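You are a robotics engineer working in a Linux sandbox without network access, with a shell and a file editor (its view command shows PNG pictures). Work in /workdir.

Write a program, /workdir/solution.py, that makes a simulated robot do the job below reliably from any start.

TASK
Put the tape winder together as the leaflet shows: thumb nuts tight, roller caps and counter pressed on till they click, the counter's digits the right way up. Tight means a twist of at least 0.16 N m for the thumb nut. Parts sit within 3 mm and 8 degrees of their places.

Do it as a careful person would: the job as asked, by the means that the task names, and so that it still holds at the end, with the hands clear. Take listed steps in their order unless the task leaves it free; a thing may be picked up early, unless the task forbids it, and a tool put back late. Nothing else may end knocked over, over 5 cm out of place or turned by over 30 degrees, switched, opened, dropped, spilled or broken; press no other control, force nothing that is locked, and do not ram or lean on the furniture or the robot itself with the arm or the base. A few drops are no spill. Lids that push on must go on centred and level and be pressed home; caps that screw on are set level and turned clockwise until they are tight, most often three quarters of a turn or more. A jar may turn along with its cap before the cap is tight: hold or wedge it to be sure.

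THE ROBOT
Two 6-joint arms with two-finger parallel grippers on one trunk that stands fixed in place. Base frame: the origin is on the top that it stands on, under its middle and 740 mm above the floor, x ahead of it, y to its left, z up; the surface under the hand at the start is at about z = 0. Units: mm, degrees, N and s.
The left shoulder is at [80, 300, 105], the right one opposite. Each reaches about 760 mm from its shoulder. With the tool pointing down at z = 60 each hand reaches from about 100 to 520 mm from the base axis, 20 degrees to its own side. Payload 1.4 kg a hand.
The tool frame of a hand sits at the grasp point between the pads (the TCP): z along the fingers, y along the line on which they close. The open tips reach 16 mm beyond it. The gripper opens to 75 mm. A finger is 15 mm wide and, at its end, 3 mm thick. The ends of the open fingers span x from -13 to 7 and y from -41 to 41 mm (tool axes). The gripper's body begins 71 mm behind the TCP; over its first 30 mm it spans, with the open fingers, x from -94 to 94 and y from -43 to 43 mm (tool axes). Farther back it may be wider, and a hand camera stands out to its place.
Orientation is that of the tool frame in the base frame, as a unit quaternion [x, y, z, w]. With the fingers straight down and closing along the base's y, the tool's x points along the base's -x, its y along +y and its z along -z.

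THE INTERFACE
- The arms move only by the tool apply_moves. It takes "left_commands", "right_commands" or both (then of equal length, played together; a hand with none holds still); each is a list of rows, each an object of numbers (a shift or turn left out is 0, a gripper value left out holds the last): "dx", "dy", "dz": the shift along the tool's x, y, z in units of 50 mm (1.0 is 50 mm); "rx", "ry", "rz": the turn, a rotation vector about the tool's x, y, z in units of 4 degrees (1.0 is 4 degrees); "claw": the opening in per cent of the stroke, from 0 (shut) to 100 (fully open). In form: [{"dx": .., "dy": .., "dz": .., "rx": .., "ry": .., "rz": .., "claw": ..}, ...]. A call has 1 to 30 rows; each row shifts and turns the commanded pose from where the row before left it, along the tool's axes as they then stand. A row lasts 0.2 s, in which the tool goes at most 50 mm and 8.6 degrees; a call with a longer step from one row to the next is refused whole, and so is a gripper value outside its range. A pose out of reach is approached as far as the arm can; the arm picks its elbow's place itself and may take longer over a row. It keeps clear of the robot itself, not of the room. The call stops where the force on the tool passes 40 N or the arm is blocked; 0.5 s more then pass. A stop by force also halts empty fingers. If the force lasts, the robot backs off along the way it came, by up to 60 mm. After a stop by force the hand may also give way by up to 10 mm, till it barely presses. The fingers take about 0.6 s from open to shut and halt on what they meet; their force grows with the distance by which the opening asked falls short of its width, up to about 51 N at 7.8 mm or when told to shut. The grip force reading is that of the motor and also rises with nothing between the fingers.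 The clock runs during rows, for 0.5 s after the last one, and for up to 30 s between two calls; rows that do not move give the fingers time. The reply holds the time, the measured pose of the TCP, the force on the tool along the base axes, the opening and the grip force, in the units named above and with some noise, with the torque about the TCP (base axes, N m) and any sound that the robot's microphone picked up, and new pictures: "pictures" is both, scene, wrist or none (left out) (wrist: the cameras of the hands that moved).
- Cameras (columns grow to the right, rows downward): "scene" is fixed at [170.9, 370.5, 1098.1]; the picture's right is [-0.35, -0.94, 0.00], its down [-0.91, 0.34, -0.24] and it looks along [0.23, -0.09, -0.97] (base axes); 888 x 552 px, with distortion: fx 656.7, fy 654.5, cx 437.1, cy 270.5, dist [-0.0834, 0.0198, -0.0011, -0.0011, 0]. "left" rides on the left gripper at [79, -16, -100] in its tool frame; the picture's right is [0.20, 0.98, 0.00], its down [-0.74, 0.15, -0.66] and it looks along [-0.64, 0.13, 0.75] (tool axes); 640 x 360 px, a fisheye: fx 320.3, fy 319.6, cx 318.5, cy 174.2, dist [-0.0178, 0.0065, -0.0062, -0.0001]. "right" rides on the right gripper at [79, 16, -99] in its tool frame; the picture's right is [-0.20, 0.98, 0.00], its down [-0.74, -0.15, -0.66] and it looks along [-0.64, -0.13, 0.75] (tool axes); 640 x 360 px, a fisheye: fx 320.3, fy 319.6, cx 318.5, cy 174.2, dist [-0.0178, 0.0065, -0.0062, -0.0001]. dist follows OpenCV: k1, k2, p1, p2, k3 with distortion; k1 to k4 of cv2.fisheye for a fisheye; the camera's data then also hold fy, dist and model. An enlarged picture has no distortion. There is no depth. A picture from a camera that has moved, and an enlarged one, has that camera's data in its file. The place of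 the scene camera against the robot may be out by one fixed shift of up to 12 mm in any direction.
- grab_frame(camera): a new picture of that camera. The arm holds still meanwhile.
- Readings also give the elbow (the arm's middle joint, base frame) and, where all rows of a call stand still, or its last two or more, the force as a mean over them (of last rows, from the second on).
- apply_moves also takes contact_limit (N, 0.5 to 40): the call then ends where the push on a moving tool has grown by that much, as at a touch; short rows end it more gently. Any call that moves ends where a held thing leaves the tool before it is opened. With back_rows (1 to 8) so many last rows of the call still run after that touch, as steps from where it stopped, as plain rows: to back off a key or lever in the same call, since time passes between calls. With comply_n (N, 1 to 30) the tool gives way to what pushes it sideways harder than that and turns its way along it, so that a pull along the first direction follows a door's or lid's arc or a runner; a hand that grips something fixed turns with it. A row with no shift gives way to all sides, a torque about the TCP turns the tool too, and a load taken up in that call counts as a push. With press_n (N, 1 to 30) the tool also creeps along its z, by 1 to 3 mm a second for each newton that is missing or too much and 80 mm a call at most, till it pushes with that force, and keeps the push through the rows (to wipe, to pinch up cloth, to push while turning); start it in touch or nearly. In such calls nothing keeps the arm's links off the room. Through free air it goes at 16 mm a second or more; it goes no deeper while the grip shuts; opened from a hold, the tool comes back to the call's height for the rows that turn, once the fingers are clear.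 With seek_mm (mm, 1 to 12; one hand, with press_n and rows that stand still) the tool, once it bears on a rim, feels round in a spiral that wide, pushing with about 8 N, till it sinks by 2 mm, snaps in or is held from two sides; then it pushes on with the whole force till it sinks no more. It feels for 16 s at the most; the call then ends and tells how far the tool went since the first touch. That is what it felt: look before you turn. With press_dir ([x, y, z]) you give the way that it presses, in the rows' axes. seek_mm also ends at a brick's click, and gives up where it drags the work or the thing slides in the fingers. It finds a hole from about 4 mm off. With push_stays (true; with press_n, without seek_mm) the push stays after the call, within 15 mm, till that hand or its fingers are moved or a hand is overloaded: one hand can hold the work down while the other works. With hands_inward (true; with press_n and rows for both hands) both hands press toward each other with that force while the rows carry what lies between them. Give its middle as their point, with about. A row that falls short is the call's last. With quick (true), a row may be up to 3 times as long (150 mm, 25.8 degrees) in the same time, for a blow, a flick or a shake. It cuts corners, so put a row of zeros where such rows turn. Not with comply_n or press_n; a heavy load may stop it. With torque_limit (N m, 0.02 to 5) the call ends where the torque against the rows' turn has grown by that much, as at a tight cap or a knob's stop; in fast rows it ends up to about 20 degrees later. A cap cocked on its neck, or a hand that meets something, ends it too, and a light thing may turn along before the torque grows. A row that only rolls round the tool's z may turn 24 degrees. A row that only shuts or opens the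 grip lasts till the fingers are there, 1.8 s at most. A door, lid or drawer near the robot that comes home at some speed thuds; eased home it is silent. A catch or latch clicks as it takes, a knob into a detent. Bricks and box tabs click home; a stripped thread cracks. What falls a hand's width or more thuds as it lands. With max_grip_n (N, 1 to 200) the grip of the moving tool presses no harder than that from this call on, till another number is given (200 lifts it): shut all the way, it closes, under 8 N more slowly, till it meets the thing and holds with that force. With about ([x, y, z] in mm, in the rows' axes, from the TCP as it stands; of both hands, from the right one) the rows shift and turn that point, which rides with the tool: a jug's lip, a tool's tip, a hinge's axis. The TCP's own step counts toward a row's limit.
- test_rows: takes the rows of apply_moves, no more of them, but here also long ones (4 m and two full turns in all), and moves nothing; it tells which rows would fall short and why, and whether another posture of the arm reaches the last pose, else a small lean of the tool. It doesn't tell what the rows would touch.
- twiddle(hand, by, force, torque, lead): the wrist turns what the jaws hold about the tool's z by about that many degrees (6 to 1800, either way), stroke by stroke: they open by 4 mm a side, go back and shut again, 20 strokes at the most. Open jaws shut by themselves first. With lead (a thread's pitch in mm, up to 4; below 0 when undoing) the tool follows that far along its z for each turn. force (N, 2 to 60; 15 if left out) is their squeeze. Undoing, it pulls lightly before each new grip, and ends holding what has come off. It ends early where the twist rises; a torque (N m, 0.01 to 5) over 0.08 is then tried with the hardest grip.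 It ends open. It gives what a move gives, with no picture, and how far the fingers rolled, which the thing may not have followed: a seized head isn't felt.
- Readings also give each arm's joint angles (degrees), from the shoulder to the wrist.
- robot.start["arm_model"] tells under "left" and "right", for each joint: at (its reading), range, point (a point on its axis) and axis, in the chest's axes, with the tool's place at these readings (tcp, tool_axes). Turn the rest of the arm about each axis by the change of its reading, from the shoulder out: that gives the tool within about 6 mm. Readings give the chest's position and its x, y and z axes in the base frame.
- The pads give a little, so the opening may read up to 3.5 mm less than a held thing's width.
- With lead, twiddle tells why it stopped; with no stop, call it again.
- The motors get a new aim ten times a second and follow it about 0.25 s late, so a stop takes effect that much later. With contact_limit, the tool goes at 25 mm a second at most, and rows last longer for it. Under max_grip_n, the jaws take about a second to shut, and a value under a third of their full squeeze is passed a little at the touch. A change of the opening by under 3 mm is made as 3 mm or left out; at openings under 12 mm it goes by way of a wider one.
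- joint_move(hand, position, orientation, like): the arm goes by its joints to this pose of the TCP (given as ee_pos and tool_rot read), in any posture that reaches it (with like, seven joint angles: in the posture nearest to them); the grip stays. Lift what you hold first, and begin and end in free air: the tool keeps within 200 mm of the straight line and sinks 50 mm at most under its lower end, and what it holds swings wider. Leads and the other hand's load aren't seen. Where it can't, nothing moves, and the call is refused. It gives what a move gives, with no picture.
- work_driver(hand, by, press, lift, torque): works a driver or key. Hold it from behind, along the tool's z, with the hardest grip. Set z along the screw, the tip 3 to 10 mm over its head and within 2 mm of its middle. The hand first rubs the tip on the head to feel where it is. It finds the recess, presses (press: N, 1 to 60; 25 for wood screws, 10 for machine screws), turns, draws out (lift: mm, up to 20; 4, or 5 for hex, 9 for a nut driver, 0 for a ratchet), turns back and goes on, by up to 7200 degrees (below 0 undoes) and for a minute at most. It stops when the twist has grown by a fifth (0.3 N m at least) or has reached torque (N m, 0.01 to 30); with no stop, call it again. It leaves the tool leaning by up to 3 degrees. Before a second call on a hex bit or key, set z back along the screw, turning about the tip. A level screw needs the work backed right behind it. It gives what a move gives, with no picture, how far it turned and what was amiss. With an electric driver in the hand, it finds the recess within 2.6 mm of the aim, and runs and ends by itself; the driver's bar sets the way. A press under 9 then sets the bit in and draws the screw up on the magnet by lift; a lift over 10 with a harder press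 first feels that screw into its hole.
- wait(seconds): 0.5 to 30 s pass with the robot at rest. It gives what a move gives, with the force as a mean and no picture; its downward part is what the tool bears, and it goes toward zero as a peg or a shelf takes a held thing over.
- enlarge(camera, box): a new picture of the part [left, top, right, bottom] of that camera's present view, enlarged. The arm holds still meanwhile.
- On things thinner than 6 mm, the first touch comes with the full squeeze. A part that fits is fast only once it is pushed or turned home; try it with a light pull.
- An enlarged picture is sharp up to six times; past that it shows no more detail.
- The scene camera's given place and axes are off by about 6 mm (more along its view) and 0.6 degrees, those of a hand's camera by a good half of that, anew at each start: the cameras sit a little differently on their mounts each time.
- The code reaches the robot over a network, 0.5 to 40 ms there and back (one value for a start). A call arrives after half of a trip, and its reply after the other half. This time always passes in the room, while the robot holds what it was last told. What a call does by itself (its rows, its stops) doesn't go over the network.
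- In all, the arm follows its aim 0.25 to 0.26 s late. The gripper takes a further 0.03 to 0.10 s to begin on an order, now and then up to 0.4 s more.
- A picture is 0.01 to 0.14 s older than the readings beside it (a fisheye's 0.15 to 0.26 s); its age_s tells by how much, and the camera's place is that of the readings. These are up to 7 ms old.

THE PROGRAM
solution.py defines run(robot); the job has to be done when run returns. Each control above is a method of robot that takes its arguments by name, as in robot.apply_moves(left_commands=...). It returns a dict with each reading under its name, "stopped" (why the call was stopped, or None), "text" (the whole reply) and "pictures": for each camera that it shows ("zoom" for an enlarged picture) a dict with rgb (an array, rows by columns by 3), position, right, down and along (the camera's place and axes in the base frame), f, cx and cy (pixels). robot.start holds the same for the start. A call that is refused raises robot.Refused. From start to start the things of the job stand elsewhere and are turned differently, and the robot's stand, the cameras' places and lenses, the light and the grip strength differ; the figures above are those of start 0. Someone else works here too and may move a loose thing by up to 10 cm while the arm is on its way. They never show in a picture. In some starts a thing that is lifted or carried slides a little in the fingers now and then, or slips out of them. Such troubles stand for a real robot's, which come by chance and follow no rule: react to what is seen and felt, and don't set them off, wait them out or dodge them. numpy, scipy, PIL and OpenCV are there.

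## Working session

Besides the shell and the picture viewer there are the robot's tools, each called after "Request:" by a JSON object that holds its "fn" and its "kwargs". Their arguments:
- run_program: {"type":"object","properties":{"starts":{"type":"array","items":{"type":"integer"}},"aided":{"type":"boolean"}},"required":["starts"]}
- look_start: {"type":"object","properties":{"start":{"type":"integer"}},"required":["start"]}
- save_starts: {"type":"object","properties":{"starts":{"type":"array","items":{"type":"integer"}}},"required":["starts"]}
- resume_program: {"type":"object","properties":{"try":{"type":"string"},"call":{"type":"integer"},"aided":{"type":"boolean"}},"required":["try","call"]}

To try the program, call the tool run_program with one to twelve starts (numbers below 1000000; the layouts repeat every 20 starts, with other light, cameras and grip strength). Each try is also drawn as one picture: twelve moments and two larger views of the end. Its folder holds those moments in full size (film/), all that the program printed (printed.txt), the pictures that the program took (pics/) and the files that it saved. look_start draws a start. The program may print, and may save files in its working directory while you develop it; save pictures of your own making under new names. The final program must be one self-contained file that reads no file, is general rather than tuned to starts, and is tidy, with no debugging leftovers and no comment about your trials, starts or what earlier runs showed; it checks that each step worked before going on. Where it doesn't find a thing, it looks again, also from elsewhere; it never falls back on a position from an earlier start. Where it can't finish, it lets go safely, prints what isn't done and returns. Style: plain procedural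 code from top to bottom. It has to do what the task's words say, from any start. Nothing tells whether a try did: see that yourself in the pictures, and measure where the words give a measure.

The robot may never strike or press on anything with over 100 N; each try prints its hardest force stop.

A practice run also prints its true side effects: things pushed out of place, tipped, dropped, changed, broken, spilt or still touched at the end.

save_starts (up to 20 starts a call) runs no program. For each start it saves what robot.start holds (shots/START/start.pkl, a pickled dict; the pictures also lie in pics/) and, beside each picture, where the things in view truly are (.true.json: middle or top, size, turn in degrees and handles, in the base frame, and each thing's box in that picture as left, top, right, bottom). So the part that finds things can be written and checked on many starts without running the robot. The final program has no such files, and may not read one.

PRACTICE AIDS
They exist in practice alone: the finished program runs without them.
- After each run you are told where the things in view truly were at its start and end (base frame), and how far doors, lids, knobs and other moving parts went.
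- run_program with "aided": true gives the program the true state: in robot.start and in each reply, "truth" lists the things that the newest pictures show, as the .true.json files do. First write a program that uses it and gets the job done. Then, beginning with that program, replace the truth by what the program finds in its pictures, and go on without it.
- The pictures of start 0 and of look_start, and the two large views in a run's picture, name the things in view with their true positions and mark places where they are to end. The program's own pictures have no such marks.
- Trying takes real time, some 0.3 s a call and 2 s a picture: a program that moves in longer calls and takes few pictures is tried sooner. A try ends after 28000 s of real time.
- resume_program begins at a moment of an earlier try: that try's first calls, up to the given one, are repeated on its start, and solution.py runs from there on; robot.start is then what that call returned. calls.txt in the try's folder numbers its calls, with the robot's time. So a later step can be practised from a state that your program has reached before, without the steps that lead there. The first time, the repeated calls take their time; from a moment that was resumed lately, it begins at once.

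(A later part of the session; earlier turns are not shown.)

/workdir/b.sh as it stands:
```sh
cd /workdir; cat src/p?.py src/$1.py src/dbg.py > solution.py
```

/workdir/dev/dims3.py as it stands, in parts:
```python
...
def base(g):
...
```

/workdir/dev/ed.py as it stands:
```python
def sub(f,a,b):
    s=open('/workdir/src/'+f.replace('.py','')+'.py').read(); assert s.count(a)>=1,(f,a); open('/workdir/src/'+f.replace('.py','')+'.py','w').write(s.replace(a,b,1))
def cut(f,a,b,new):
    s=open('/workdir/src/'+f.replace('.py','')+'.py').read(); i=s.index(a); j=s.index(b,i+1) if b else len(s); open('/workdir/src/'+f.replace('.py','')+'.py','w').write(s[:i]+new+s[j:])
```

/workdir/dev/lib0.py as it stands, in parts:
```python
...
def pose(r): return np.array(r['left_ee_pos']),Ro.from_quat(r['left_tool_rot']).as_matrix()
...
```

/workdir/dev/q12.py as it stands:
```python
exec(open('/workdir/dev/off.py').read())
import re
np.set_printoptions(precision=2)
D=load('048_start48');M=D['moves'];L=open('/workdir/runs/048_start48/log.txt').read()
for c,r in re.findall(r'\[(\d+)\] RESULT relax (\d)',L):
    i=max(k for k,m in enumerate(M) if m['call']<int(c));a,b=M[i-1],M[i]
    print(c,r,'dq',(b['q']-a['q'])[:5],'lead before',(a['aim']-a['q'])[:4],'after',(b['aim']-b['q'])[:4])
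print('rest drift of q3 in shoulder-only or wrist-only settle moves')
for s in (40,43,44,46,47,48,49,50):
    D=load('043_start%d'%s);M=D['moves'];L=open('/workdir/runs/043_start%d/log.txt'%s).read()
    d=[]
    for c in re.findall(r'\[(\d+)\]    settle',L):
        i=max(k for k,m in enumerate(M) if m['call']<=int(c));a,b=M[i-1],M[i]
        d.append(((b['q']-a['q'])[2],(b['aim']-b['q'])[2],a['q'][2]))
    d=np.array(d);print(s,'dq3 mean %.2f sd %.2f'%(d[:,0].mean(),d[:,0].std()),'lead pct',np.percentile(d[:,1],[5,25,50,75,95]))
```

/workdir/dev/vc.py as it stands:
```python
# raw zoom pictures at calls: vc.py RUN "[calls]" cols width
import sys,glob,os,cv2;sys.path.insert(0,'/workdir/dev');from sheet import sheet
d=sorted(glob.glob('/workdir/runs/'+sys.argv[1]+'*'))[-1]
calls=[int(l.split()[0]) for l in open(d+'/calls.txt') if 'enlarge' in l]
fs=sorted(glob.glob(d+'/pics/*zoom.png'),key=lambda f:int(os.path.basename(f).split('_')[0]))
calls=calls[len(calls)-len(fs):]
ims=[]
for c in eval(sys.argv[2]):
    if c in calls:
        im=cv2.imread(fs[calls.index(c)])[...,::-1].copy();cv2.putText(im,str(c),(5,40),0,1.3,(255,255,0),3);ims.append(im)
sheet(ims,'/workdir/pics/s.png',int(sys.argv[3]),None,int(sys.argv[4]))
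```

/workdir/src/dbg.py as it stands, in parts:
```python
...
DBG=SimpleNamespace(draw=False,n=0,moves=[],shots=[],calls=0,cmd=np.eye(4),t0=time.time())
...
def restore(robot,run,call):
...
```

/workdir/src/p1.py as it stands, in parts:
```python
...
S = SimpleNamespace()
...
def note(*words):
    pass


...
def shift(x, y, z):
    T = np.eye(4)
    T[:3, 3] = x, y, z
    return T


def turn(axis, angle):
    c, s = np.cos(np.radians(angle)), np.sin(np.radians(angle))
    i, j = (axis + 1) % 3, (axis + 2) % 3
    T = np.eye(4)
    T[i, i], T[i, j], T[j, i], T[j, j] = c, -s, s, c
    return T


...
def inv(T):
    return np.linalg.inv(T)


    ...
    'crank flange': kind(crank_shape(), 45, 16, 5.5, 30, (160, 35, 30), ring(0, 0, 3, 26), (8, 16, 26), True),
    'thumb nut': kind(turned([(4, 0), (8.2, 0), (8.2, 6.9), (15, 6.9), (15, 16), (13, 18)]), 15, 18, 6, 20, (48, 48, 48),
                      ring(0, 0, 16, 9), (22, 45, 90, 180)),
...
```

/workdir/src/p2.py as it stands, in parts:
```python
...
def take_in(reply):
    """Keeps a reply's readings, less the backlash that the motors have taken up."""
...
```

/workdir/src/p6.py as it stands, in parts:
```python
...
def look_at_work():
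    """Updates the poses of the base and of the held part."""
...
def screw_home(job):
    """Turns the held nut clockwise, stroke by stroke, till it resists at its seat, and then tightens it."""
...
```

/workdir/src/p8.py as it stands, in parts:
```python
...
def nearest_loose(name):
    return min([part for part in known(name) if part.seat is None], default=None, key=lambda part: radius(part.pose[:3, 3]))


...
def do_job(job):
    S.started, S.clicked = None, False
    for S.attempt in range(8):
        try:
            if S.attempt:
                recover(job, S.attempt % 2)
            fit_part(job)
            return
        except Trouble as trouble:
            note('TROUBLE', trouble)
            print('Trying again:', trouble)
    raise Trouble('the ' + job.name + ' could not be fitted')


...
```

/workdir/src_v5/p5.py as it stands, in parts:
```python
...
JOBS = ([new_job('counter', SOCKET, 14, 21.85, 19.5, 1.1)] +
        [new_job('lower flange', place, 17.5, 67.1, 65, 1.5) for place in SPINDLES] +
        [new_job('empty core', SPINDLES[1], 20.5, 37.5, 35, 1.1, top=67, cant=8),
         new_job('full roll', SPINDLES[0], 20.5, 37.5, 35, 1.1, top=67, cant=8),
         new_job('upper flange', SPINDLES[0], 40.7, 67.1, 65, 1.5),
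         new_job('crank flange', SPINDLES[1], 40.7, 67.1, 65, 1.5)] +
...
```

```bash
cd /workdir && grep RESULT runs/048_start48/log.txt | sed -E 's/ +/ /g' | sort -k4,4 -s | cut -c1-140 | head -50; sed -i 's/047_start48/048_start48/g' dev/q12.py; python3 dev/q12.py | head -24 | cut -c1-50
```

```text
[411] RESULT relax 0 calls 4 before [ 0.44 9.15 -0.46] read [-0.26 2.15 0.02] seen [0.43 2.22 0.31]
[424] RESULT relax 0 calls 4 before [-0.46 4.45 -0.74] read [-0.85 -0.8 -0.35] seen [-0.35 -0.18 -0.23]
[434] RESULT relax 0 calls 4 before [-0.18 5.94 -0.69] read [-0.67 -0.61 0.62] seen [-0.28 -0.12 0.89]
[451] RESULT relax 0 calls 11 before [ 0.34 7.76 -0.17] read [-0.26 -1.15 -2. ] seen [ 0.34 -1.37 -1.72]
[461] RESULT relax 0 calls 4 before [ 0.36 4.84 -0.38] read [ 0.46 -0.75 -1.2 ] seen [ 0.36 -0.85 -0.82]
[474] RESULT relax 0 calls 4 before [0.45 4.63 0.44] read [0.44 0.98 0.48] seen [0.68 0.67 0.79]
[484] RESULT relax 0 calls 4 before [ 0.74 5.34 -0.25] read [ 0.27 0.56 -0.27] seen [ 0.54 0.68 -0.45]
[494] RESULT relax 0 calls 4 before [0.29 6.1 0.44] read [ 0.42 -2.08 0.62] seen [ 0.24 -2.08 0.82]
[504] RESULT relax 0 calls 4 before [ 0.16 5.78 -0.94] read [ 0.05 0.12 -0.2 ] seen [ 0.12 0.07 -0.05]
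[514] RESULT relax 0 calls 4 before [ 0. 5.33 -0.73] read [-0.55 -0.85 0.03] seen [-0.01 -0.99 0.3 ]
[524] RESULT relax 0 calls 4 before [ 0.07 3.38 -0.7 ] read [-0.43 1.07 -0.22] seen [ 0.08 0.98 -0.16]
[534] RESULT relax 0 calls 4 before [ 0.02 5.34 -0.93] read [-1.41 -0.09 -0.47] seen [ 0.01 -0.34 -0.28]
[419] RESULT relax 1 calls 7 before [-0.53 4.62 0.09] read [-0.36 -0.54 0.22] seen [-0.49 -0.35 0.09]
[429] RESULT relax 1 calls 4 before [-0.26 4.55 0.33] read [-2.01 -0.47 0.8 ] seen [-0.27 -0.43 1.02]
[439] RESULT relax 1 calls 4 before [-0.34 5.79 0.47] read [-0.32 0.06 0.92] seen [-0.23 -0.01 1.24]
[456] RESULT relax 1 calls 4 before [ 0.37 5.45 -0.28] read [-0.08 1.15 -0.2 ] seen [ 0.36 1.3 -0.04]
[469] RESULT relax 1 calls 7 before [0.41 7.28 0.32] read [-0.38 -0.57 0.34] seen [ 0.38 -0.84 0.34]
[479] RESULT relax 1 calls 4 before [ 0.69 6.29 -0.66] read [ 1.39 -0.07 -1.66] seen [ 0.67 -0.3 -1.42]
[489] RESULT relax 1 calls 4 before [0.54 4.38 0.54] read [-0.92 -1.73 0.9 ] seen [ 0.33 -1.85 1.05]
[499] RESULT relax 1 calls 4 before [ 0.16 6.21 -0.59] read [ 0.07 -2. -0.3 ] seen [ 0.2 -2.23 -0.09]
[509] RESULT relax 1 calls 4 before [ 0.09 5.97 -0.42] read [ 0.01 -2.15 0.06] seen [ 0.08 -2.18 0.74]
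[519] RESULT relax 1 calls 4 before [0.02 6.19 0.23] read [-0.25 -2.36 0.27] seen [0.05 0.39 0.48]
[529] RESULT relax 1 calls 4 before [ 0.05 4.05 -0.14] read [-0.58 -0.83 -0.91] seen [ 0.03 -0.67 -0.71]
[539] RESULT relax 1 calls 4 before [-0.04 4.83 0.11] read [-1.29 -1.63 1.03] seen [-0.04 -1.6 1.2 ]
411 0 dq [ 0.18  1.18 -0.44  0.26  0.21] lead befo
419 1 dq [-0.02  0.61  0.12 -0.14 -0.01] lead befo
424 0 dq [ 0.04  0.32  0.63 -0.63 -0.02] lead befo
429 1 dq [ 0.28  0.49  0.29 -0.35  0.19] lead befo
434 0 dq [ 0.08  0.65  0.37 -0.61  0.07] lead befo
439 1 dq [ 0.    0.6   0.27 -0.34 -0.02] lead befo
451 0 dq [ 0.07  0.88  0.5  -0.05 -0.01] lead befo
456 1 dq [ 0.1   0.42  0.25 -0.24  0.12] lead befo
461 0 dq [-0.02  0.51  0.38 -0.16 -0.  ] lead befo
469 1 dq [ 0.15  0.76  0.46 -0.42  0.11] lead befo
474 0 dq [ 0.07  0.3   0.31 -0.28  0.15] lead befo
479 1 dq [-0.11  0.42  0.7  -0.4  -0.07] lead befo
484 0 dq [ 0.08  0.23  0.68 -0.59  0.04] lead befo
489 1 dq [ 0.23  0.69  0.2  -0.26  0.13] lead befo
494 0 dq [ 0.02  0.81  0.46 -0.44  0.11] lead befo
499 1 dq [ 0.05  0.84  0.41 -0.43  0.09] lead befo
504 0 dq [ 0.05  0.65  0.16 -0.3   0.1 ] lead befo
509 1 dq [ 0.05  1.05  0.04 -0.14  0.13] lead befo
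514 0 dq [ 0.11  0.77  0.08 -0.24  0.09] lead befo
519 1 dq [ 0.04  1.04  0.14 -0.14  0.01] lead befo
524 0 dq [ 0.09  0.34 -0.06 -0.05  0.08] lead befo
529 1 dq [ 0.11  0.42  0.38 -0.16  0.12] lead befo
534 0 dq [ 0.23  0.59  0.22 -0.3   0.11] lead befo
539 1 dq [ 0.2   0.97 -0.2  -0.03  0.11] lead befo
```

```bash
cd /workdir && cat > /tmp/e.py <<'E'
exec(open('/workdir/dev/ed.py').read())
sub('p1',"(13, 18)]), 15, 18, 6, 20, (48, 48, 48)","(13, 18)]), 15, 18, 6, 35, (48, 48, 48)")
sub('p8',"for S.attempt in range(8):","for S.attempt in range(12):")
E
python3 /tmp/e.py; sh b.sh t0
```

```text
(no output)
```

Request:
{"fn": "run_program", "kwargs": {"starts": [60,70,68,56,54,51]}}

```text
start 60: the program ran to its end; ended at 1640 s after 819 calls; force stops 0; side effects: none; picture: runs/049_start60/film.png
truly, at the start (base frame, mm): winder base middle [438.0, 298.0, 34.0], turned -131.0 degrees; lower flange middle [778.0, 445.0, 14.0], turned -135.0 degrees; lower flange middle [693.0, 361.0, 14.0], turned -135.0 degrees; full roll middle [701.0, 539.0, 14.0], turned -135.0 degrees; upper flange middle [375.0, 42.0, 12.0], turned -135.0 degrees; empty core middle [647.0, 484.0, 14.0], turned -135.0 degrees; crank flange middle [290.0, -42.0, 12.0], turned -135.0 degrees; guide roller middle [331.0, 120.0, 16.0], turned -135.0 degrees; guide roller middle [293.0, 82.0, 16.0], turned -135.0 degrees; guide roller middle [255.0, 44.0, 16.0], turned -135.0 degrees; thumb nut middle [170.0, 47.0, 13.0], turned 135.0 degrees; thumb nut middle [214.0, 3.0, 13.0], turned 135.0 degrees; roller cap middle [287.0, 164.0, 11.0], turned 135.0 degrees; roller cap middle [249.0, 126.0, 11.0], turned 135.0 degrees; roller cap middle [211.0, 88.0, 11.0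], turned 135.0 degrees; counter middle [595.0, 433.0, 23.0], turned -135.0 degrees
truly, at the end (base frame, mm): winder base middle [438.0, 298.0, 34.0], turned -131.0 degrees; lower flange middle [397.0, 220.0, 28.0], turned -148.0 degrees; lower flange middle [509.0, 350.0, 28.0], turned -126.0 degrees; full roll middle [509.0, 350.0, 31.0], turned -124.0 degrees; upper flange middle [509.0, 350.0, 49.0], turned -88.0 degrees; empty core middle [396.0, 220.0, 31.0], turned -153.0 degrees; crank flange middle [397.0, 220.0, 49.0], turned -132.0 degrees; guide roller middle [353.0, 289.0, 30.0], turned -103.0 degrees; guide roller middle [434.0, 383.0, 30.0], turned -82.0 degrees; guide roller middle [408.0, 325.0, 30.0], turned -82.0 degrees; thumb nut middle [510.0, 351.0, 67.0], turned 169.0 degrees; thumb nut middle [397.0, 220.0, 67.0], turned -173.0 degrees; roller cap middle [354.0, 289.0, 50.0], turned 165.0 degrees; roller cap middle [435.0, 383.0, 50.0], turned -174.0 degrees; roller cap middle [408.0, 325.0, 50.0], turned -168.0 degrees; counter middle [461.0, 279.0, 33.0], turned -130.0 degrees
Trying again: the lower flange was not where it had been
The hand could not withdraw fully: a place is out of reach
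The tape winder is put together.

start 70: the program ran to its end; ended at 1544 s after 747 calls; force stops 0; side effects: none; picture: runs/049_start70/film.png
truly, at the start (base frame, mm): winder base middle [419.0, 243.0, 34.0], turned -135.0 degrees; lower flange middle [742.0, 410.0, 14.0], turned -135.0 degrees; lower flange middle [658.0, 325.0, 14.0], turned -135.0 degrees; full roll middle [666.0, 503.0, 14.0], turned -135.0 degrees; upper flange middle [346.0, -8.0, 12.0], turned -137.0 degrees; empty core middle [612.0, 449.0, 14.0], turned -135.0 degrees; crank flange middle [259.0, -90.0, 12.0], turned -137.0 degrees; guide roller middle [305.0, 71.0, 16.0], turned -137.0 degrees; guide roller middle [265.0, 34.0, 16.0], turned -137.0 degrees; guide roller middle [226.0, -3.0, 16.0], turned -137.0 degrees; thumb nut middle [141.0, 2.0, 13.0], turned 133.0 degrees; thumb nut middle [184.0, -43.0, 13.0], turned 133.0 degrees; roller cap middle [262.0, 116.0, 11.0], turned 133.0 degrees; roller cap middle [223.0, 79.0, 11.0], turned 133.0 degrees; roller cap middle [184.0, 42.0, 11.0], turned 133.0 degrees; counter middle [560.0, 397.0, 23.0], turned -135.0 degrees
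truly, at the end (base frame, mm): winder base middle [419.0, 243.0, 34.0], turned -135.0 degrees; lower flange middle [371.0, 168.0, 28.0], turned -162.0 degrees; lower flange middle [493.0, 290.0, 28.0], turned -132.0 degrees; full roll middle [493.0, 290.0, 31.0], turned -146.0 degrees; upper flange middle [493.0, 289.0, 49.0], turned -95.0 degrees; empty core middle [371.0, 169.0, 31.0], turned 96.0 degrees; crank flange middle [371.0, 169.0, 49.0], turned -135.0 degrees; guide roller middle [421.0, 328.0, 30.0], turned -88.0 degrees; guide roller middle [390.0, 272.0, 30.0], turned -89.0 degrees; guide roller middle [333.0, 241.0, 30.0], turned -90.0 degrees; thumb nut middle [494.0, 289.0, 67.0], turned -168.0 degrees; thumb nut middle [372.0, 169.0, 67.0], turned 178.0 degrees; roller cap middle [422.0, 328.0, 50.0], turned 120.0 degrees; roller cap middle [390.0, 272.0, 50.0], turned -173.0 degrees; roller cap middle [334.0, 241.0, 50.0], turned 180.0 degrees; counter middle [440.0, 222.0, 33.0], turned -135.0 degrees
The hand could not withdraw fully: a place is out of reach
The tape winder is put together.

start 68: the program ran to its end; ended at 1743 s after 866 calls; force stops 0; side effects: none; picture: runs/049_start68/film.png
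truly, at the start (base frame, mm): winder base middle [444.0, 296.0, 34.0], turned -141.0 degrees; lower flange middle [778.0, 445.0, 14.0], turned -135.0 degrees; lower flange middle [693.0, 361.0, 14.0], turned -135.0 degrees; full roll middle [701.0, 539.0, 14.0], turned -135.0 degrees; upper flange middle [375.0, 42.0, 12.0], turned -135.0 degrees; empty core middle [647.0, 484.0, 14.0], turned -135.0 degrees; crank flange middle [290.0, -42.0, 12.0], turned -135.0 degrees; guide roller middle [331.0, 120.0, 16.0], turned -135.0 degrees; guide roller middle [293.0, 82.0, 16.0], turned -135.0 degrees; guide roller middle [255.0, 44.0, 16.0], turned -135.0 degrees; thumb nut middle [170.0, 47.0, 13.0], turned 135.0 degrees; thumb nut middle [214.0, 3.0, 13.0], turned 135.0 degrees; roller cap middle [287.0, 164.0, 11.0], turned 135.0 degrees; roller cap middle [249.0, 126.0, 11.0], turned 135.0 degrees; roller cap middle [211.0, 88.0, 11.0], turned 135.0 degrees; counter middle [595.0, 433.0, 23.0], turned -135.0 degrees
truly, at the end (base frame, mm): winder base middle [444.0, 296.0, 34.0], turned -141.0 degrees; lower flange middle [389.0, 226.0, 28.0], turned -147.0 degrees; lower flange middle [523.0, 335.0, 28.0], turned -143.0 degrees; full roll middle [523.0, 335.0, 31.0], turned -125.0 degrees; upper flange middle [523.0, 335.0, 49.0], turned -90.0 degrees; empty core middle [389.0, 227.0, 31.0], turned 170.0 degrees; crank flange middle [458.0, 168.0, 17.0], turned -74.0 degrees; guide roller middle [359.0, 302.0, 30.0], turned -171.0 degrees; guide roller middle [455.0, 380.0, 30.0], turned -83.0 degrees; guide roller middle [418.0, 327.0, 30.0], turned -82.0 degrees; thumb nut middle [523.0, 335.0, 67.0], turned -167.0 degrees; thumb nut middle [390.0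, 226.0, 67.0], turned -173.0 degrees; roller cap middle [359.0, 302.0, 50.0], turned 100.0 degrees; roller cap middle [455.0, 380.0, 50.0], turned -178.0 degrees; roller cap middle [418.0, 327.0, 50.0], turned -167.0 degrees; counter middle [463.0, 273.0, 33.0], turned -141.0 degrees
Trying again: the crank was not seen
Trying again: the crank was not seen
Trying again: the crank was not seen
Trying again: the crank was not seen
Trying again: the crank was not seen
Trying again: the crank was not seen
Trying again: the crank was not seen
Trying again: the crank was not seen
Trying again: the crank was not seen
Trying again: the crank was not seen
Trying again: the crank was not seen
Trying again: the crank was not seen
Trying again: the crank was not seen
Trying again: the crank was not seen
Not done: direction of the crank

start 56: the program ran to its end; ended at 1723 s after 867 calls; force stops 0; side effects: none; picture: runs/049_start56/film.png
truly, at the start (base frame, mm): winder base middle [438.0, 285.0, 34.0], turned -135.0 degrees; lower flange middle [778.0, 445.0, 14.0], turned -135.0 degrees; lower flange middle [693.0, 361.0, 14.0], turned -135.0 degrees; full roll middle [701.0, 539.0, 14.0], turned -135.0 degrees; upper flange middle [375.0, 42.0, 12.0], turned -135.0 degrees; empty core middle [647.0, 484.0, 14.0], turned -135.0 degrees; crank flange middle [290.0, -42.0, 12.0], turned -135.0 degrees; guide roller middle [331.0, 120.0, 16.0], turned -135.0 degrees; guide roller middle [293.0, 82.0, 16.0], turned -135.0 degrees; guide roller middle [255.0, 44.0, 16.0], turned -135.0 degrees; thumb nut middle [170.0, 47.0, 13.0], turned 135.0 degrees; thumb nut middle [214.0, 3.0, 13.0], turned 135.0 degrees; roller cap middle [287.0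, 164.0, 11.0], turned 135.0 degrees; roller cap middle [249.0, 126.0, 11.0], turned 135.0 degrees; roller cap middle [211.0, 88.0, 11.0], turned 135.0 degrees; counter middle [595.0, 433.0, 23.0], turned -135.0 degrees
truly, at the end (base frame, mm): winder base middle [438.0, 284.0, 34.0], turned -134.0 degrees; lower flange middle [392.0, 209.0, 28.0], turned -142.0 degrees; lower flange middle [512.0, 332.0, 28.0], turned -129.0 degrees; full roll middle [512.0, 332.0, 31.0], turned -128.0 degrees; upper flange middle [512.0, 332.0, 49.0], turned -91.0 degrees; empty core middle [391.0, 210.0, 31.0], turned -163.0 degrees; crank flange middle [392.0, 209.0, 49.0], turned -135.0 degrees; guide roller middle [353.0, 281.0, 30.0], turned -107.0 degrees; guide roller middle [440.0, 369.0, 30.0], turned -77.0 degrees; guide roller middle [409.0, 312.0, 30.0], turned -77.0 degrees; thumb nut middle [513.0, 332.0, 67.0], turned -168.0 degrees; thumb nut middle [392.0, 209.0, 67.0], turned -178.0 degrees; roller cap middle [353.0, 281.0, 50.0], turned 161.0 degrees; roller cap middle [440.0, 369.0, 50.0], turned -169.0 degrees; roller cap middle [410.0, 313.0, 50.0], turned -162.0 degrees; counter middle [459.0, 263.0, 33.0], turned -135.0 degrees
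Trying again: stopped in row 16 (left hand): the held thing left the tool; the commanded pose is now the measured one
Trying again: the lower flange cannot be put on as it lies in the fingers
Trying again: the lower flange was not where it had been
Trying again: the lower flange was not where it had been
The hand could not withdraw fully: a place is out of reach
The tape winder is put together.

start 54: the program ran to its end; ended at 1628 s after 819 calls; force stops 0; side effects: none; picture: runs/049_start54/film.png
truly, at the start (base frame, mm): winder base middle [443.0, 295.0, 34.0], turned -128.0 degrees; lower flange middle [778.0, 445.0, 14.0], turned -135.0 degrees; lower flange middle [693.0, 361.0, 14.0], turned -135.0 degrees; full roll middle [701.0, 539.0, 14.0], turned -135.0 degrees; upper flange middle [375.0, 42.0, 12.0], turned -135.0 degrees; empty core middle [647.0, 484.0, 14.0], turned -135.0 degrees; crank flange middle [290.0, -42.0, 12.0], turned -135.0 degrees; guide roller middle [331.0, 120.0, 16.0], turned -135.0 degrees; guide roller middle [293.0, 82.0, 16.0], turned -135.0 degrees; guide roller middle [255.0, 44.0, 16.0], turned -135.0 degrees; thumb nut middle [170.0, 47.0, 13.0], turned 135.0 degrees; thumb nut middle [214.0, 3.0, 13.0], turned 135.0 degrees; roller cap middle [287.0, 164.0, 11.0], turned 135.0 degrees; roller cap middle [249.0, 126.0, 11.0], turned 135.0 degrees; roller cap middle [211.0, 88.0, 11.0], turned 135.0 degrees; roller tray middle [290.0, 42.0, 6.0], turned -135.0 degrees
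truly, at the end (base frame, mm): winder base middle [444.0, 295.0, 34.0], turned -128.0 degrees; lower flange middle [406.0, 216.0, 28.0], turned -146.0 degrees; lower flange middle [513.0, 350.0, 28.0], turned -131.0 degrees; full roll middle [513.0, 351.0, 31.0], turned -132.0 degrees; upper flange middle [513.0, 351.0, 49.0], turned -109.0 degrees; empty core middle [405.0, 216.0, 31.0], turned -161.0 degrees; crank flange middle [406.0, 215.0, 49.0], turned -129.0 degrees; guide roller middle [359.0, 283.0, 30.0], turned -111.0 degrees; guide roller middle [436.0, 380.0, 30.0], turned -80.0 degrees; guide roller middle [412.0, 320.0, 30.0], turned -80.0 degrees; thumb nut middle [513.0, 350.0, 67.0], turned -107.0 degrees; thumb nut middle [406.0, 215.0, 67.0], turned 179.0 degrees; roller cap middle [360.0, 282.0, 50.0], turned 157.0 degrees; roller cap middle [436.0, 380.0, 50.0], turned -169.0 degrees; roller cap middle [412.0, 320.0, 50.0], turned -166.0 degrees; counter middle [467.0, 277.0, 33.0], turned -128.0 degrees
The tape winder is put together.

start 51: the program ran to its end; ended at 1480 s after 741 calls; force stops 0; side effects: none; picture: runs/049_start51/film.png
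truly, at the start (base frame, mm): winder base middle [404.0, 274.0, 34.0], turned -133.0 degrees; lower flange middle [707.0, 445.0, 14.0], turned -135.0 degrees; lower flange middle [622.0, 361.0, 14.0], turned -135.0 degrees; full roll middle [631.0, 539.0, 14.0], turned -135.0 degrees; upper flange middle [304.0, 42.0, 12.0], turned -135.0 degrees; empty core middle [576.0, 484.0, 14.0], turned -135.0 degrees; crank flange middle [219.0, -42.0, 12.0], turned -135.0 degrees; guide roller middle [260.0, 120.0, 16.0], turned -135.0 degrees; guide roller middle [222.0, 82.0, 16.0], turned -135.0 degrees; guide roller middle [184.0, 44.0, 16.0], turned -135.0 degrees; thumb nut middle [99.0, 47.0, 13.0], turned 135.0 degrees; thumb nut middle [143.0, 3.0, 13.0], turned 135.0 degrees; roller cap middle [216.0, 164.0, 11.0], turned 135.0 degrees; roller cap middle [178.0, 126.0, 11.0], turned 135.0 degrees; roller cap middle [140.0, 88.0, 11.0], turned 135.0 degrees; counter middle [525.0, 433.0, 23.0], turned -135.0 degrees
truly, at the end (base frame, mm): winder base middle [404.0, 274.0, 34.0], turned -133.0 degrees; lower flange middle [360.0, 197.0, 28.0], turned -161.0 degrees; lower flange middle [478.0, 322.0, 28.0], turned -155.0 degrees; full roll middle [477.0, 322.0, 31.0], turned -128.0 degrees; upper flange middle [478.0, 323.0, 49.0], turned -82.0 degrees; empty core middle [359.0, 197.0, 31.0], turned -178.0 degrees; crank flange middle [360.0, 198.0, 49.0], turned -133.0 degrees; guide roller middle [404.0, 358.0, 30.0], turned -88.0 degrees; guide roller middle [375.0, 301.0, 30.0], turned -84.0 degrees; guide roller middle [319.0, 268.0, 30.0], turned -75.0 degrees; thumb nut middle [478.0, 323.0, 67.0], turned -158.0 degrees; thumb nut middle [360.0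, 197.0, 67.0], turned -164.0 degrees; roller cap middle [404.0, 358.0, 50.0], turned -180.0 degrees; roller cap middle [375.0, 301.0, 50.0], turned -170.0 degrees; roller cap middle [320.0, 268.0, 50.0], turned -163.0 degrees; counter middle [426.0, 253.0, 33.0], turned -133.0 degrees
The tape winder is put together.
```

```bash
cd /workdir; grep -n "=====\|TROUBLE" runs/049_start68/log.txt | cut -c1-120 | head -40
```

```text
25:[56] ===== counter None
48:[82] ===== lower flange None
84:[126] ===== lower flange None
127:[178] ===== empty core None
150:[204] ===== full roll None
190:[256] ===== upper flange None
222:[289] ===== crank flange None
243:[312] ===== thumb nut None
304:[487] ===== thumb nut None
359:[637] TROUBLE the crank was not seen
361:[643] TROUBLE the crank was not seen
363:[649] TROUBLE the crank was not seen
365:[655] TROUBLE the crank was not seen
367:[661] TROUBLE the crank was not seen
369:[667] TROUBLE the crank was not seen
371:[673] TROUBLE the crank was not seen
372:[675] ===== guide roller None
394:[699] ===== guide roller None
412:[721] ===== guide roller None
430:[744] ===== roller cap None
453:[772] ===== roller cap None
473:[797] ===== roller cap None
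493:[822] ===== crank None
495:[826] TROUBLE the crank was not seen
497:[832] TROUBLE the crank was not seen
499:[838] TROUBLE the crank was not seen
501:[844] TROUBLE the crank was not seen
503:[850] TROUBLE the crank was not seen
505:[856] TROUBLE the crank was not seen
507:[862] TROUBLE the crank was not seen
```

View /workdir/runs/049_start68/film.png

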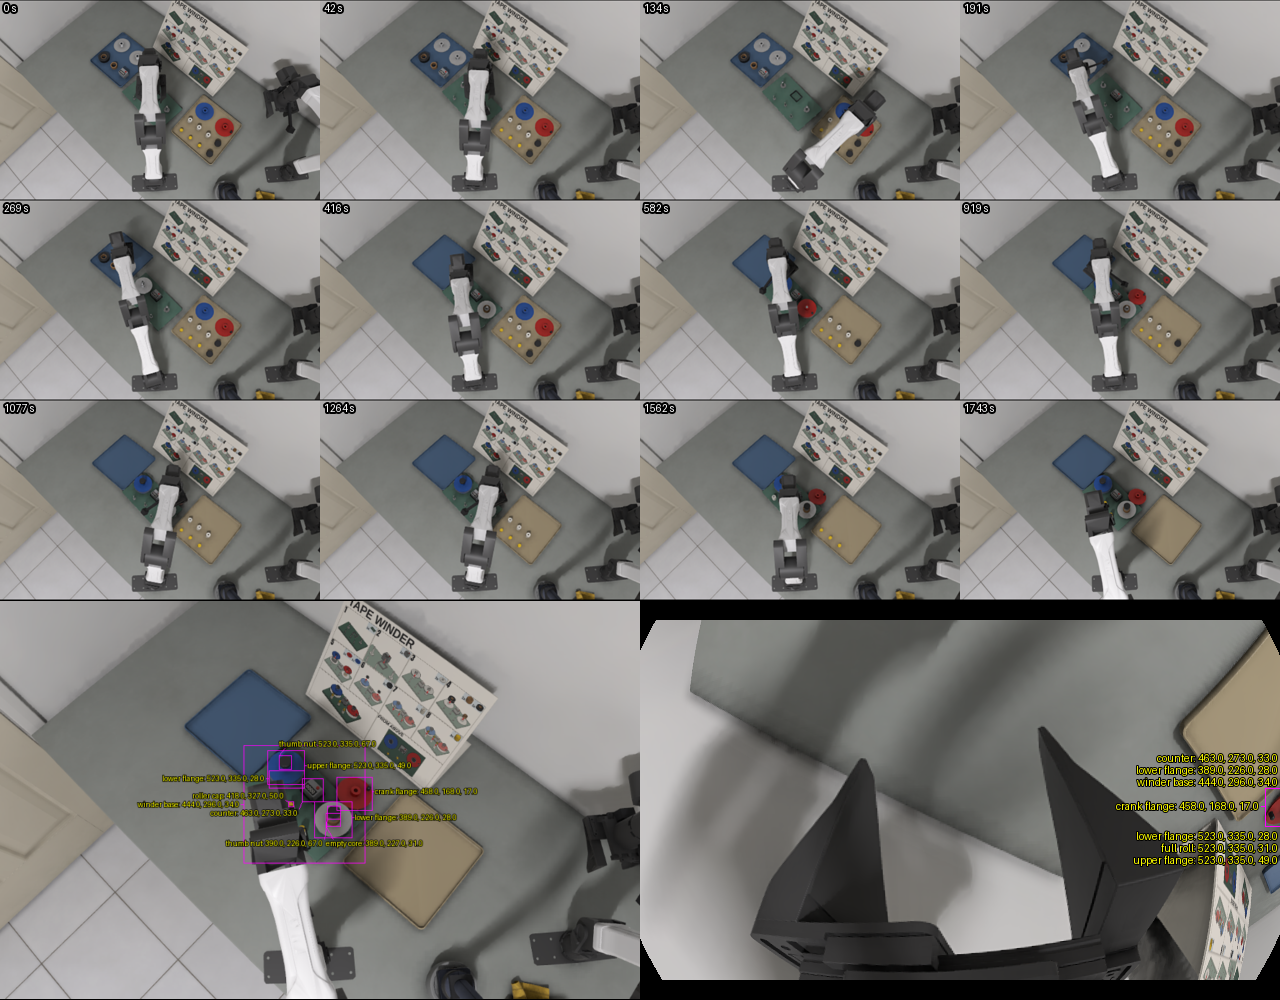

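```bash
cd /workdir && ./LL 049_start68 289 500 150 | grep -v 'held?' | head -90; grep enlarge runs/049_start68/calls.txt | awk '$1>305 && $1<510 {printf "%s(%s) ",$1,$2}'; ls runs/049_start68/film
```

```text
[289] base [ 0.36 -0.17 0.21 0.01 0.1 0.09] 0.83
[289] on seat upper flange [ 0.5 0.13 0.48 -0.2 -0.23 -0. ] 0.9 0.52
[289] ===== crank flange None
[289] plan crank flange ((-66.17), 16, 0) 3.65
[293] loose crank flange [289.45 -44.46 6.71] moved [-1.13 -0.29 0.06] lean 0.85 0.92 0.56
[295] loose crank flange [289.5 -44.89 7.02] moved [ 0.05 -0.42 0.31] lean 0.64 0.91 0.5
[296] grasp miss [ 0.2 0.79 0.92 -0.09 -0.24 0.08]
[297] gap 22.8 24 30.7
[299] held crank flange [ 0.04 0.01 0.31 0.22 -0.36 -0.26] 0.9
[302] base [-0.65 -0.01 0.81 -0.1 -0.43 0.41] 0.82
[304] base [-0.21 0. 0.08 0. -0.4 0.04] 0.82
[304] line up [ 1. 8.3 -1.27] askew 0.36
[306] base [ 0.47 0.27 -0.05 -0.09 -0.48 -0.15] 0.84
[306] line up [0.94 8.28 0.63] askew 0.32
[307] lowered [-0.6 -1.68 18.61 -2.19 -1.79 0.39] inside 24.3 [-1.4, -0.2, -0.3]
[308] down [ 0.64 0.42 0.43 -0.62 -0.36 -0.32] [3.4, 0.3, 3.7]
[312] base [ 0.45 0.46 0.61 0.21 -0.26 -0.18] 0.8
[312] on seat crank flange [ 0.18 -0.06 -0.11 0.07 0.16 -0.06] 0.93 0.84
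[312] ===== thumb nut None
[312] plan thumb nut ((-56.73), 19, 0) 2.79
[316] loose thumb nut [168.84 44.14 7. ] moved [-1.03 -0.31 1.38] lean 0.15 0.74 0.27
[318] loose thumb nut [168.62 44.62 7.97] moved [-0.22 0.48 0.96] lean 0.14 0.83 0.33
[319] grasp miss [ 1.14 1.93 0.81 -0.14 -0.36 -0.17]
[320] gap 28.4 30 31.2
[322] held thumb nut [ 1.66 -0.01 -0.54 -0.41 -0.84 -0. ] 0.8
[325] base [-0.06 -0.88 -1.29 -0.02 0.04 -0.24] 0.8
[327] base [-0.05 0.57 -0.15 -0.13 0.12 0.03] 0.78
[327] line up [-0.23 6. -1.08] askew 0.45
[329] base [-0.07 -0.39 -0.07 -0.02 0.17 0.01] 0.8
[329] line up [-0.29 6.89 0.2 ] askew 0.23
[331] base [-0.41 -0.63 0.01 -0.02 0.07 0.08] 0.78
[332] held thumb nut [ 0.25 -0.02 -0.04 -0.03 -0.99 -0. ] 0.92
[332] lowered [ -0.12 0.08 7.89 -0.2 0.13 139.89] inside 8.4 [-1.9, -0.9, 2.8]
[336] base [ 0.15 0.68 0.23 -0.15 0.13 -0.01] 0.8
[336] stroke 0 100.0 expected 7.72 [-0.34 -0.17 7.48 -0.05 -0.13 90.03] False
[358] base [-0.59 -0.08 -0.16 -0.15 0.28 0.04] 0.79
[359] held thumb nut [-0.22 -0.94 0.65 -0.44 -0.65 -0. ] 0.84
[359] stroke 4 100.0 expected 6.1 [-0.33 -0.29 6.33 0.01 -0.26 90.2 ] False
[381] base [ 0.38 -0.2 -0.45 -0.08 0.24 -0.03] 0.77
[382] held thumb nut [-0.94 -1.19 0.1 -0.54 -0. 0. ] 0.84
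[382] stroke 8 100.0 expected 4.94 [-0.42 -0.05 4.76 -0.12 -0.25 90.06] False
[404] base [-0.31 0.05 0.09 -0.08 0.24 0.08] 0.76
[405] held thumb nut [-0.38 -1.42 1.29 -0.34 -0.42 -0. ] 0.9
[405] stroke 12 100.0 expected 3.37 [-0.39 -0.22 3.52 -0.14 -0.31 90.13] False
[427] base [ 0.11 0.48 0.24 -0.04 0.36 -0.04] 0.77
[428] held thumb nut [-1.11 -1.38 0.69 -0.41 -0.22 -0. ] 0.85
[428] stroke 16 100.0 expected 2.14 [-0.4 -0.07 2.13 -0.09 -0.37 90.24] False
[450] base [ 0.46 -0.5 -0.13 -0.06 0.21 -0.02] 0.79
[451] held thumb nut [-0.5 -0.82 0.38 -0.61 -0.51 0. ] 0.87
[451] stroke 20 100.0 expected 0.74 [-0.36 -0.13 0.7 -0.17 -0.36 90.29] False
[466] >> apply_moves {'torque_limit': 0.18} | stopped in row 7 (left hand): the torque grew by the amount asked; the commanded pose is now the measure
[468] base [-0.51 -0.68 1.08 0.18 -0.11 -0.2 ] 0.86
[469] held thumb nut [ 2.04 -1.34 1.3 -0.01 -0.44 -0. ] 0.86
[469] stroke 23 100.0 expected 0.01 [ -0.12 0.29 0.15 0.2 0.6 178.14] True
[474] tighten 178.39 179.32 0.26 -1.46
[475] tighten 176.89 178.56 0.31 -2.27
[476] tighten 175.39 176.84 0.32 -2.05
[477] tighten 173.89 175.3 0.29 -1.99
[478] tighten 172.39 174.32 0.33 -2.5
[479] tighten 170.89 172.76 0.27 -2.45
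[480] tighten 169.39 171.3 0.32 -2.5
[481] tighten 167.89 169.86 0.36 -2.59
[482] tighten 166.39 168.26 0.35 -2.45
[483] tighten 164.89 167.68 0.51 -3.35
[487] base [ 0.45 0.05 -0.24 0.16 -0.05 0.15] 0.84
[487] on seat thumb nut [-0.16 0.17 -0.03 -0.49 -0.17 -0. ] 0.85 0.34
[487] ===== thumb nut None
[487] plan thumb nut ((-62.79), 16, 0) 0.11
[491] loose thumb nut [213.05 0.35 7.03] moved [-1.07 0.14 1.43] lean 0.16 0.74 0.27
[493] loose thumb nut [213.23 0.71 7.81] moved [0.19 0.36 0.79] lean 0.18 0.83 0.32
[494] grasp miss [ 0.73 -0.18 -1.18 0.03 -0.72 -0.08]
[495] gap 28.7 30 31.8
[497] held thumb nut [ 0.32 -0.05 -0.45 -0.41 -0.65 -0. ] 0.86
[500] base [-0.13 0.16 0.55 -0.01 -0.02 0.32] 0.77
306(514.5) 312(523.9) 316(533.2) 318(535.4) 322(541.2) 325(548.5) 327(550.3) 329(553.2) 331(555.7) 332(556.0) 336(563.7) 358(641.7) 359(642.1) 381(718.8) 382(719.3) 404(797.1) 405(797.4) 427(873.6) 428(874.0) 450(948.7) 451(949.1) 468(1003.3) 469(1003.6) 487(1023.9) 491(1032.9) 493(1035.0) 497(1040.4) 500(1045.5) 502(1047.5) 504(1050.0) 505(1050.6) 509(1057.7) 00_0s.png
01_42s.png
02_134s.png
03_191s.png
04_269s.png
05_416s.png
06_582s.png
07_919s.png
08_1077s.png
09_1264s.png
10_1562s.png
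11_1743s.png
```

```bash
cd /workdir && python3 dev/vc.py 049_start68 "[312,325,336,358,381,404,427,450,468,487,500,502]" 4 450; grep -n "heard" runs/049_start68/log.txt | cut -c1-140 | head
```

```text
44:[78]    >> apply_moves {} | heard: snap
449:[768]    >> apply_moves {} | heard: snap
469:[793]    >> apply_moves {} | heard: snap
489:[818]    >> apply_moves {} | heard: snap
```

View /workdir/pics/s.png

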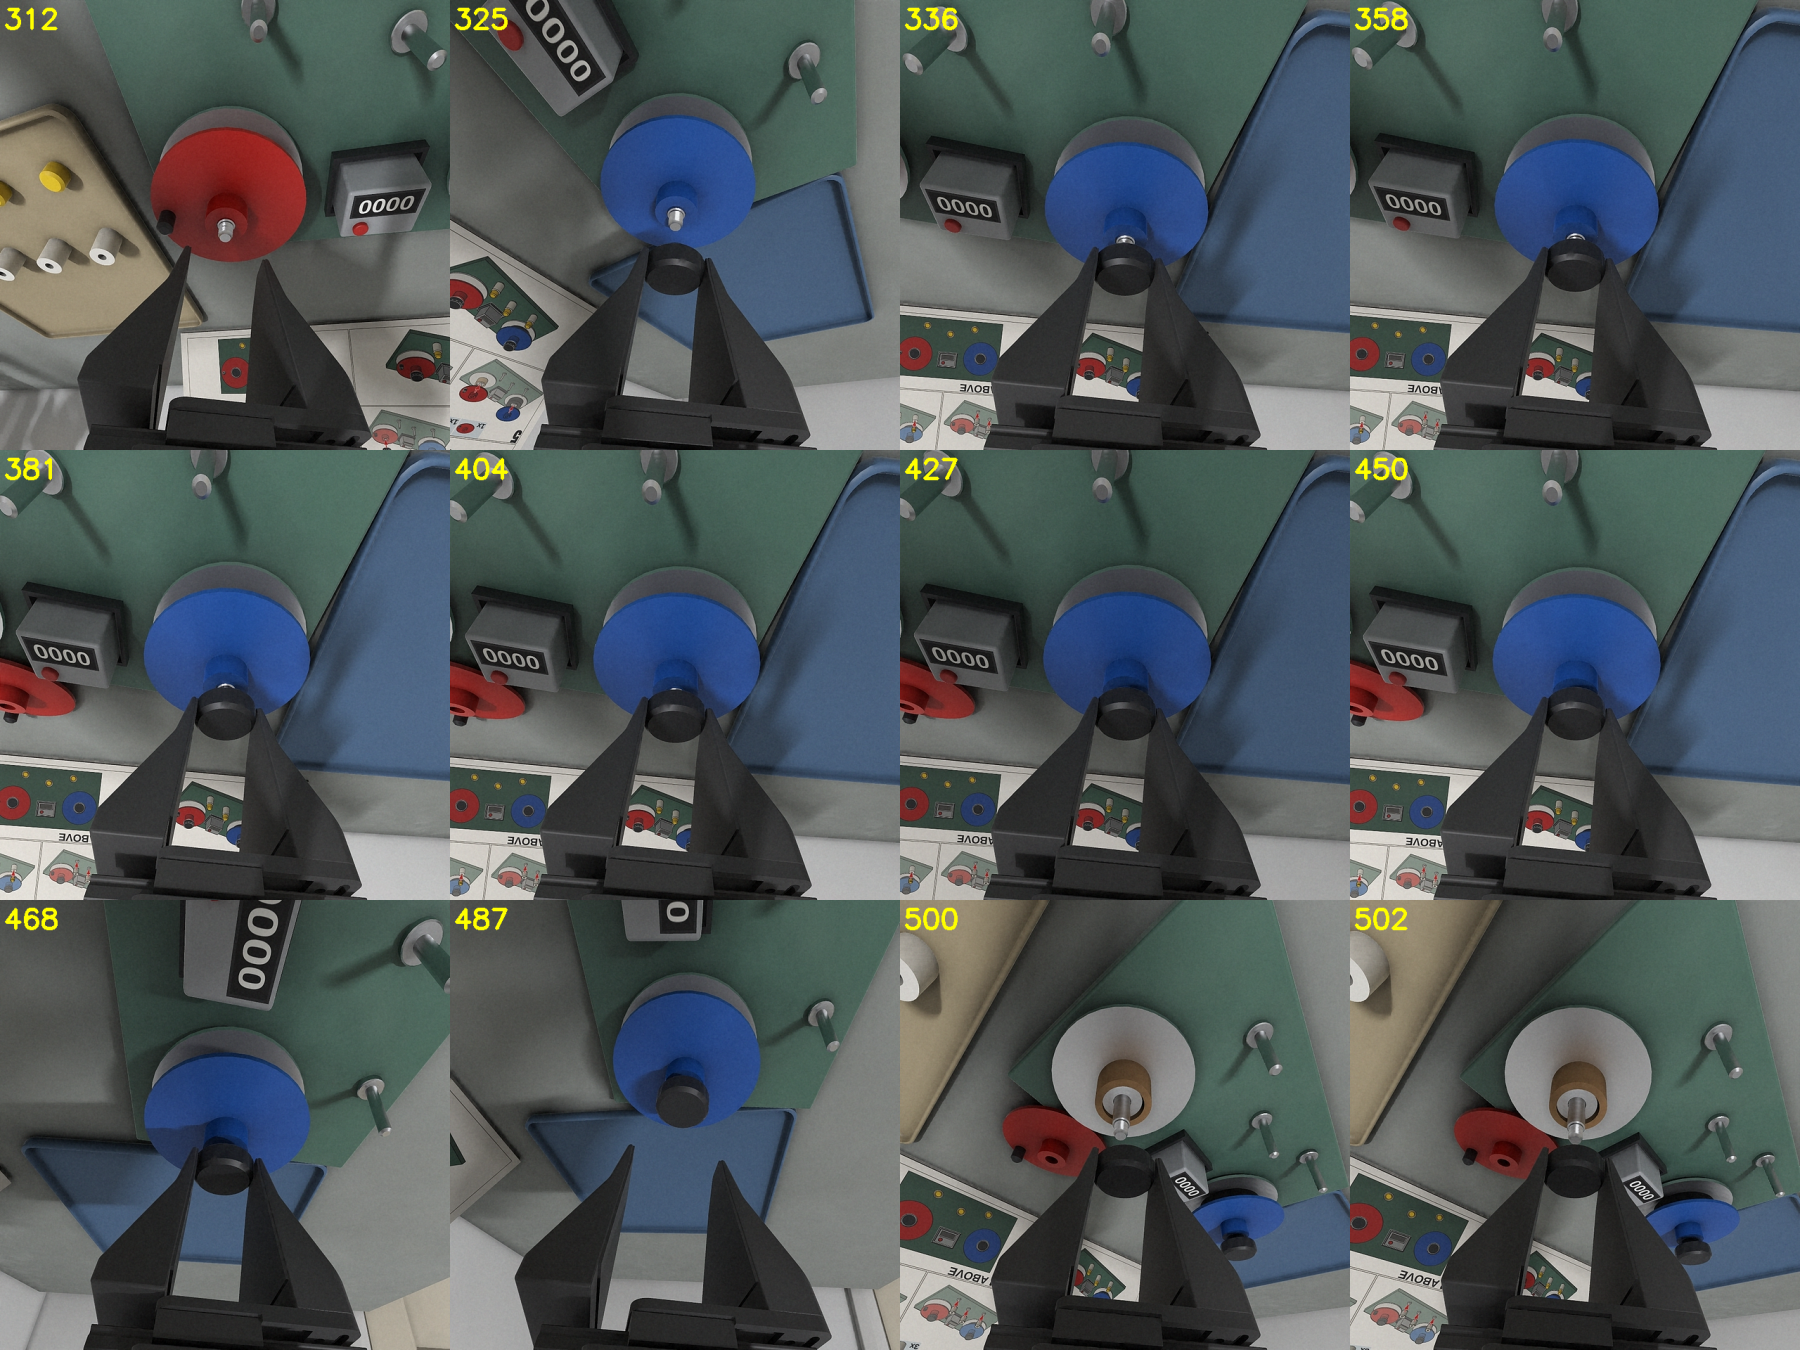

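```bash
cd /workdir && cat > src/t18.py <<'E'
def peek(tag):
    r=S.robot.grab_frame(camera='scene')
    T=r.get('truth');T=T.get('scene',T) if isinstance(T,dict) else T
    if not hasattr(DBG,'once'): DBG.once=1;note(str(T)[:700])
    note('peek',tag,S.reply['t'],[(t.get('name'),t.get('middle'),t.get('turn',t.get('turned'))) for t in T if isinstance(t,dict) and any(k in str(t.get('name')) for k in ('crank','core','base'))])
_regrip=regrip
def regrip(*a):
    peek('turned');_regrip(*a);peek('regripped')
    if S.reply['t']>760: raise KeyboardInterrupt
def run(robot):
    restore(robot,'049_start68',359)
    DBG.draw=DBG.keep=False
    job=JOBS[7];part=nearest_loose('thumb nut')
    S.held,S.width=part,30
    S.grip=inv(S.tool)@S.base.pose@job.seat@shift(0,0,6.3)@turn(2,90)
    look_at_work()
    for i in range(5):
        peek('rest');take_in(robot.wait(seconds=0.5))
    try:
        regrip(job,S.grip,190,6.3,14)
        screw_home(job)
    except KeyboardInterrupt: pass
E
sh b.sh t18
```

```text
(no output)
```

Request:
{"fn": "resume_program", "kwargs": {"try": "049_start68", "call": 359, "aided": true}}

```text
start 68: the program ran to its end; ended at 765 s after 82 calls; force stops 0; side effects: winder nut is still touched; picture: runs/050_start68/film.png
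truly, at the start (base frame, mm): winder base middle [444.0, 296.0, 34.0], turned -141.0 degrees; lower flange middle [778.0, 445.0, 14.0], turned -135.0 degrees; lower flange middle [693.0, 361.0, 14.0], turned -135.0 degrees; full roll middle [701.0, 539.0, 14.0], turned -135.0 degrees; upper flange middle [375.0, 42.0, 12.0], turned -135.0 degrees; empty core middle [647.0, 484.0, 14.0], turned -135.0 degrees; crank flange middle [290.0, -42.0, 12.0], turned -135.0 degrees; guide roller middle [331.0, 120.0, 16.0], turned -135.0 degrees; guide roller middle [293.0, 82.0, 16.0], turned -135.0 degrees; guide roller middle [255.0, 44.0, 16.0], turned -135.0 degrees; thumb nut middle [170.0, 47.0, 13.0], turned 135.0 degrees; thumb nut middle [214.0, 3.0, 13.0], turned 135.0 degrees; roller cap middle [287.0, 164.0, 11.0], turned 135.0 degrees; roller cap middle [249.0, 126.0, 11.0], turned 135.0 degrees; roller cap middle [211.0, 88.0, 11.0], turned 135.0 degrees; counter middle [595.0, 433.0, 23.0], turned -135.0 degrees
truly, at the end (base frame, mm): winder base middle [444.0, 296.0, 34.0], turned -141.0 degrees; lower flange middle [390.0, 226.0, 28.0], turned -147.0 degrees; lower flange middle [523.0, 335.0, 28.0], turned -143.0 degrees; full roll middle [523.0, 335.0, 31.0], turned -125.0 degrees; upper flange middle [523.0, 335.0, 49.0], turned -90.0 degrees; crank flange middle [389.0, 226.0, 49.0], turned -141.0 degrees; guide roller middle [331.0, 120.0, 16.0], turned -135.0 degrees; guide roller middle [293.0, 82.0, 16.0], turned -135.0 degrees; guide roller middle [255.0, 44.0, 16.0], turned -135.0 degrees; thumb nut middle [523.0, 335.0, 72.0], turned -9.0 degrees; thumb nut middle [214.0, 3.0, 13.0], turned 135.0 degrees; roller cap middle [287.0,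 164.0, 11.0], turned 135.0 degrees; roller cap middle [249.0, 126.0, 11.0], turned 135.0 degrees; roller cap middle [211.0, 88.0, 11.0], turned 135.0 degrees; counter middle [463.0, 273.0, 33.0], turned -141.0 degrees; reel tray middle [676.0, 434.0, 6.0], turned -135.0 degrees
```

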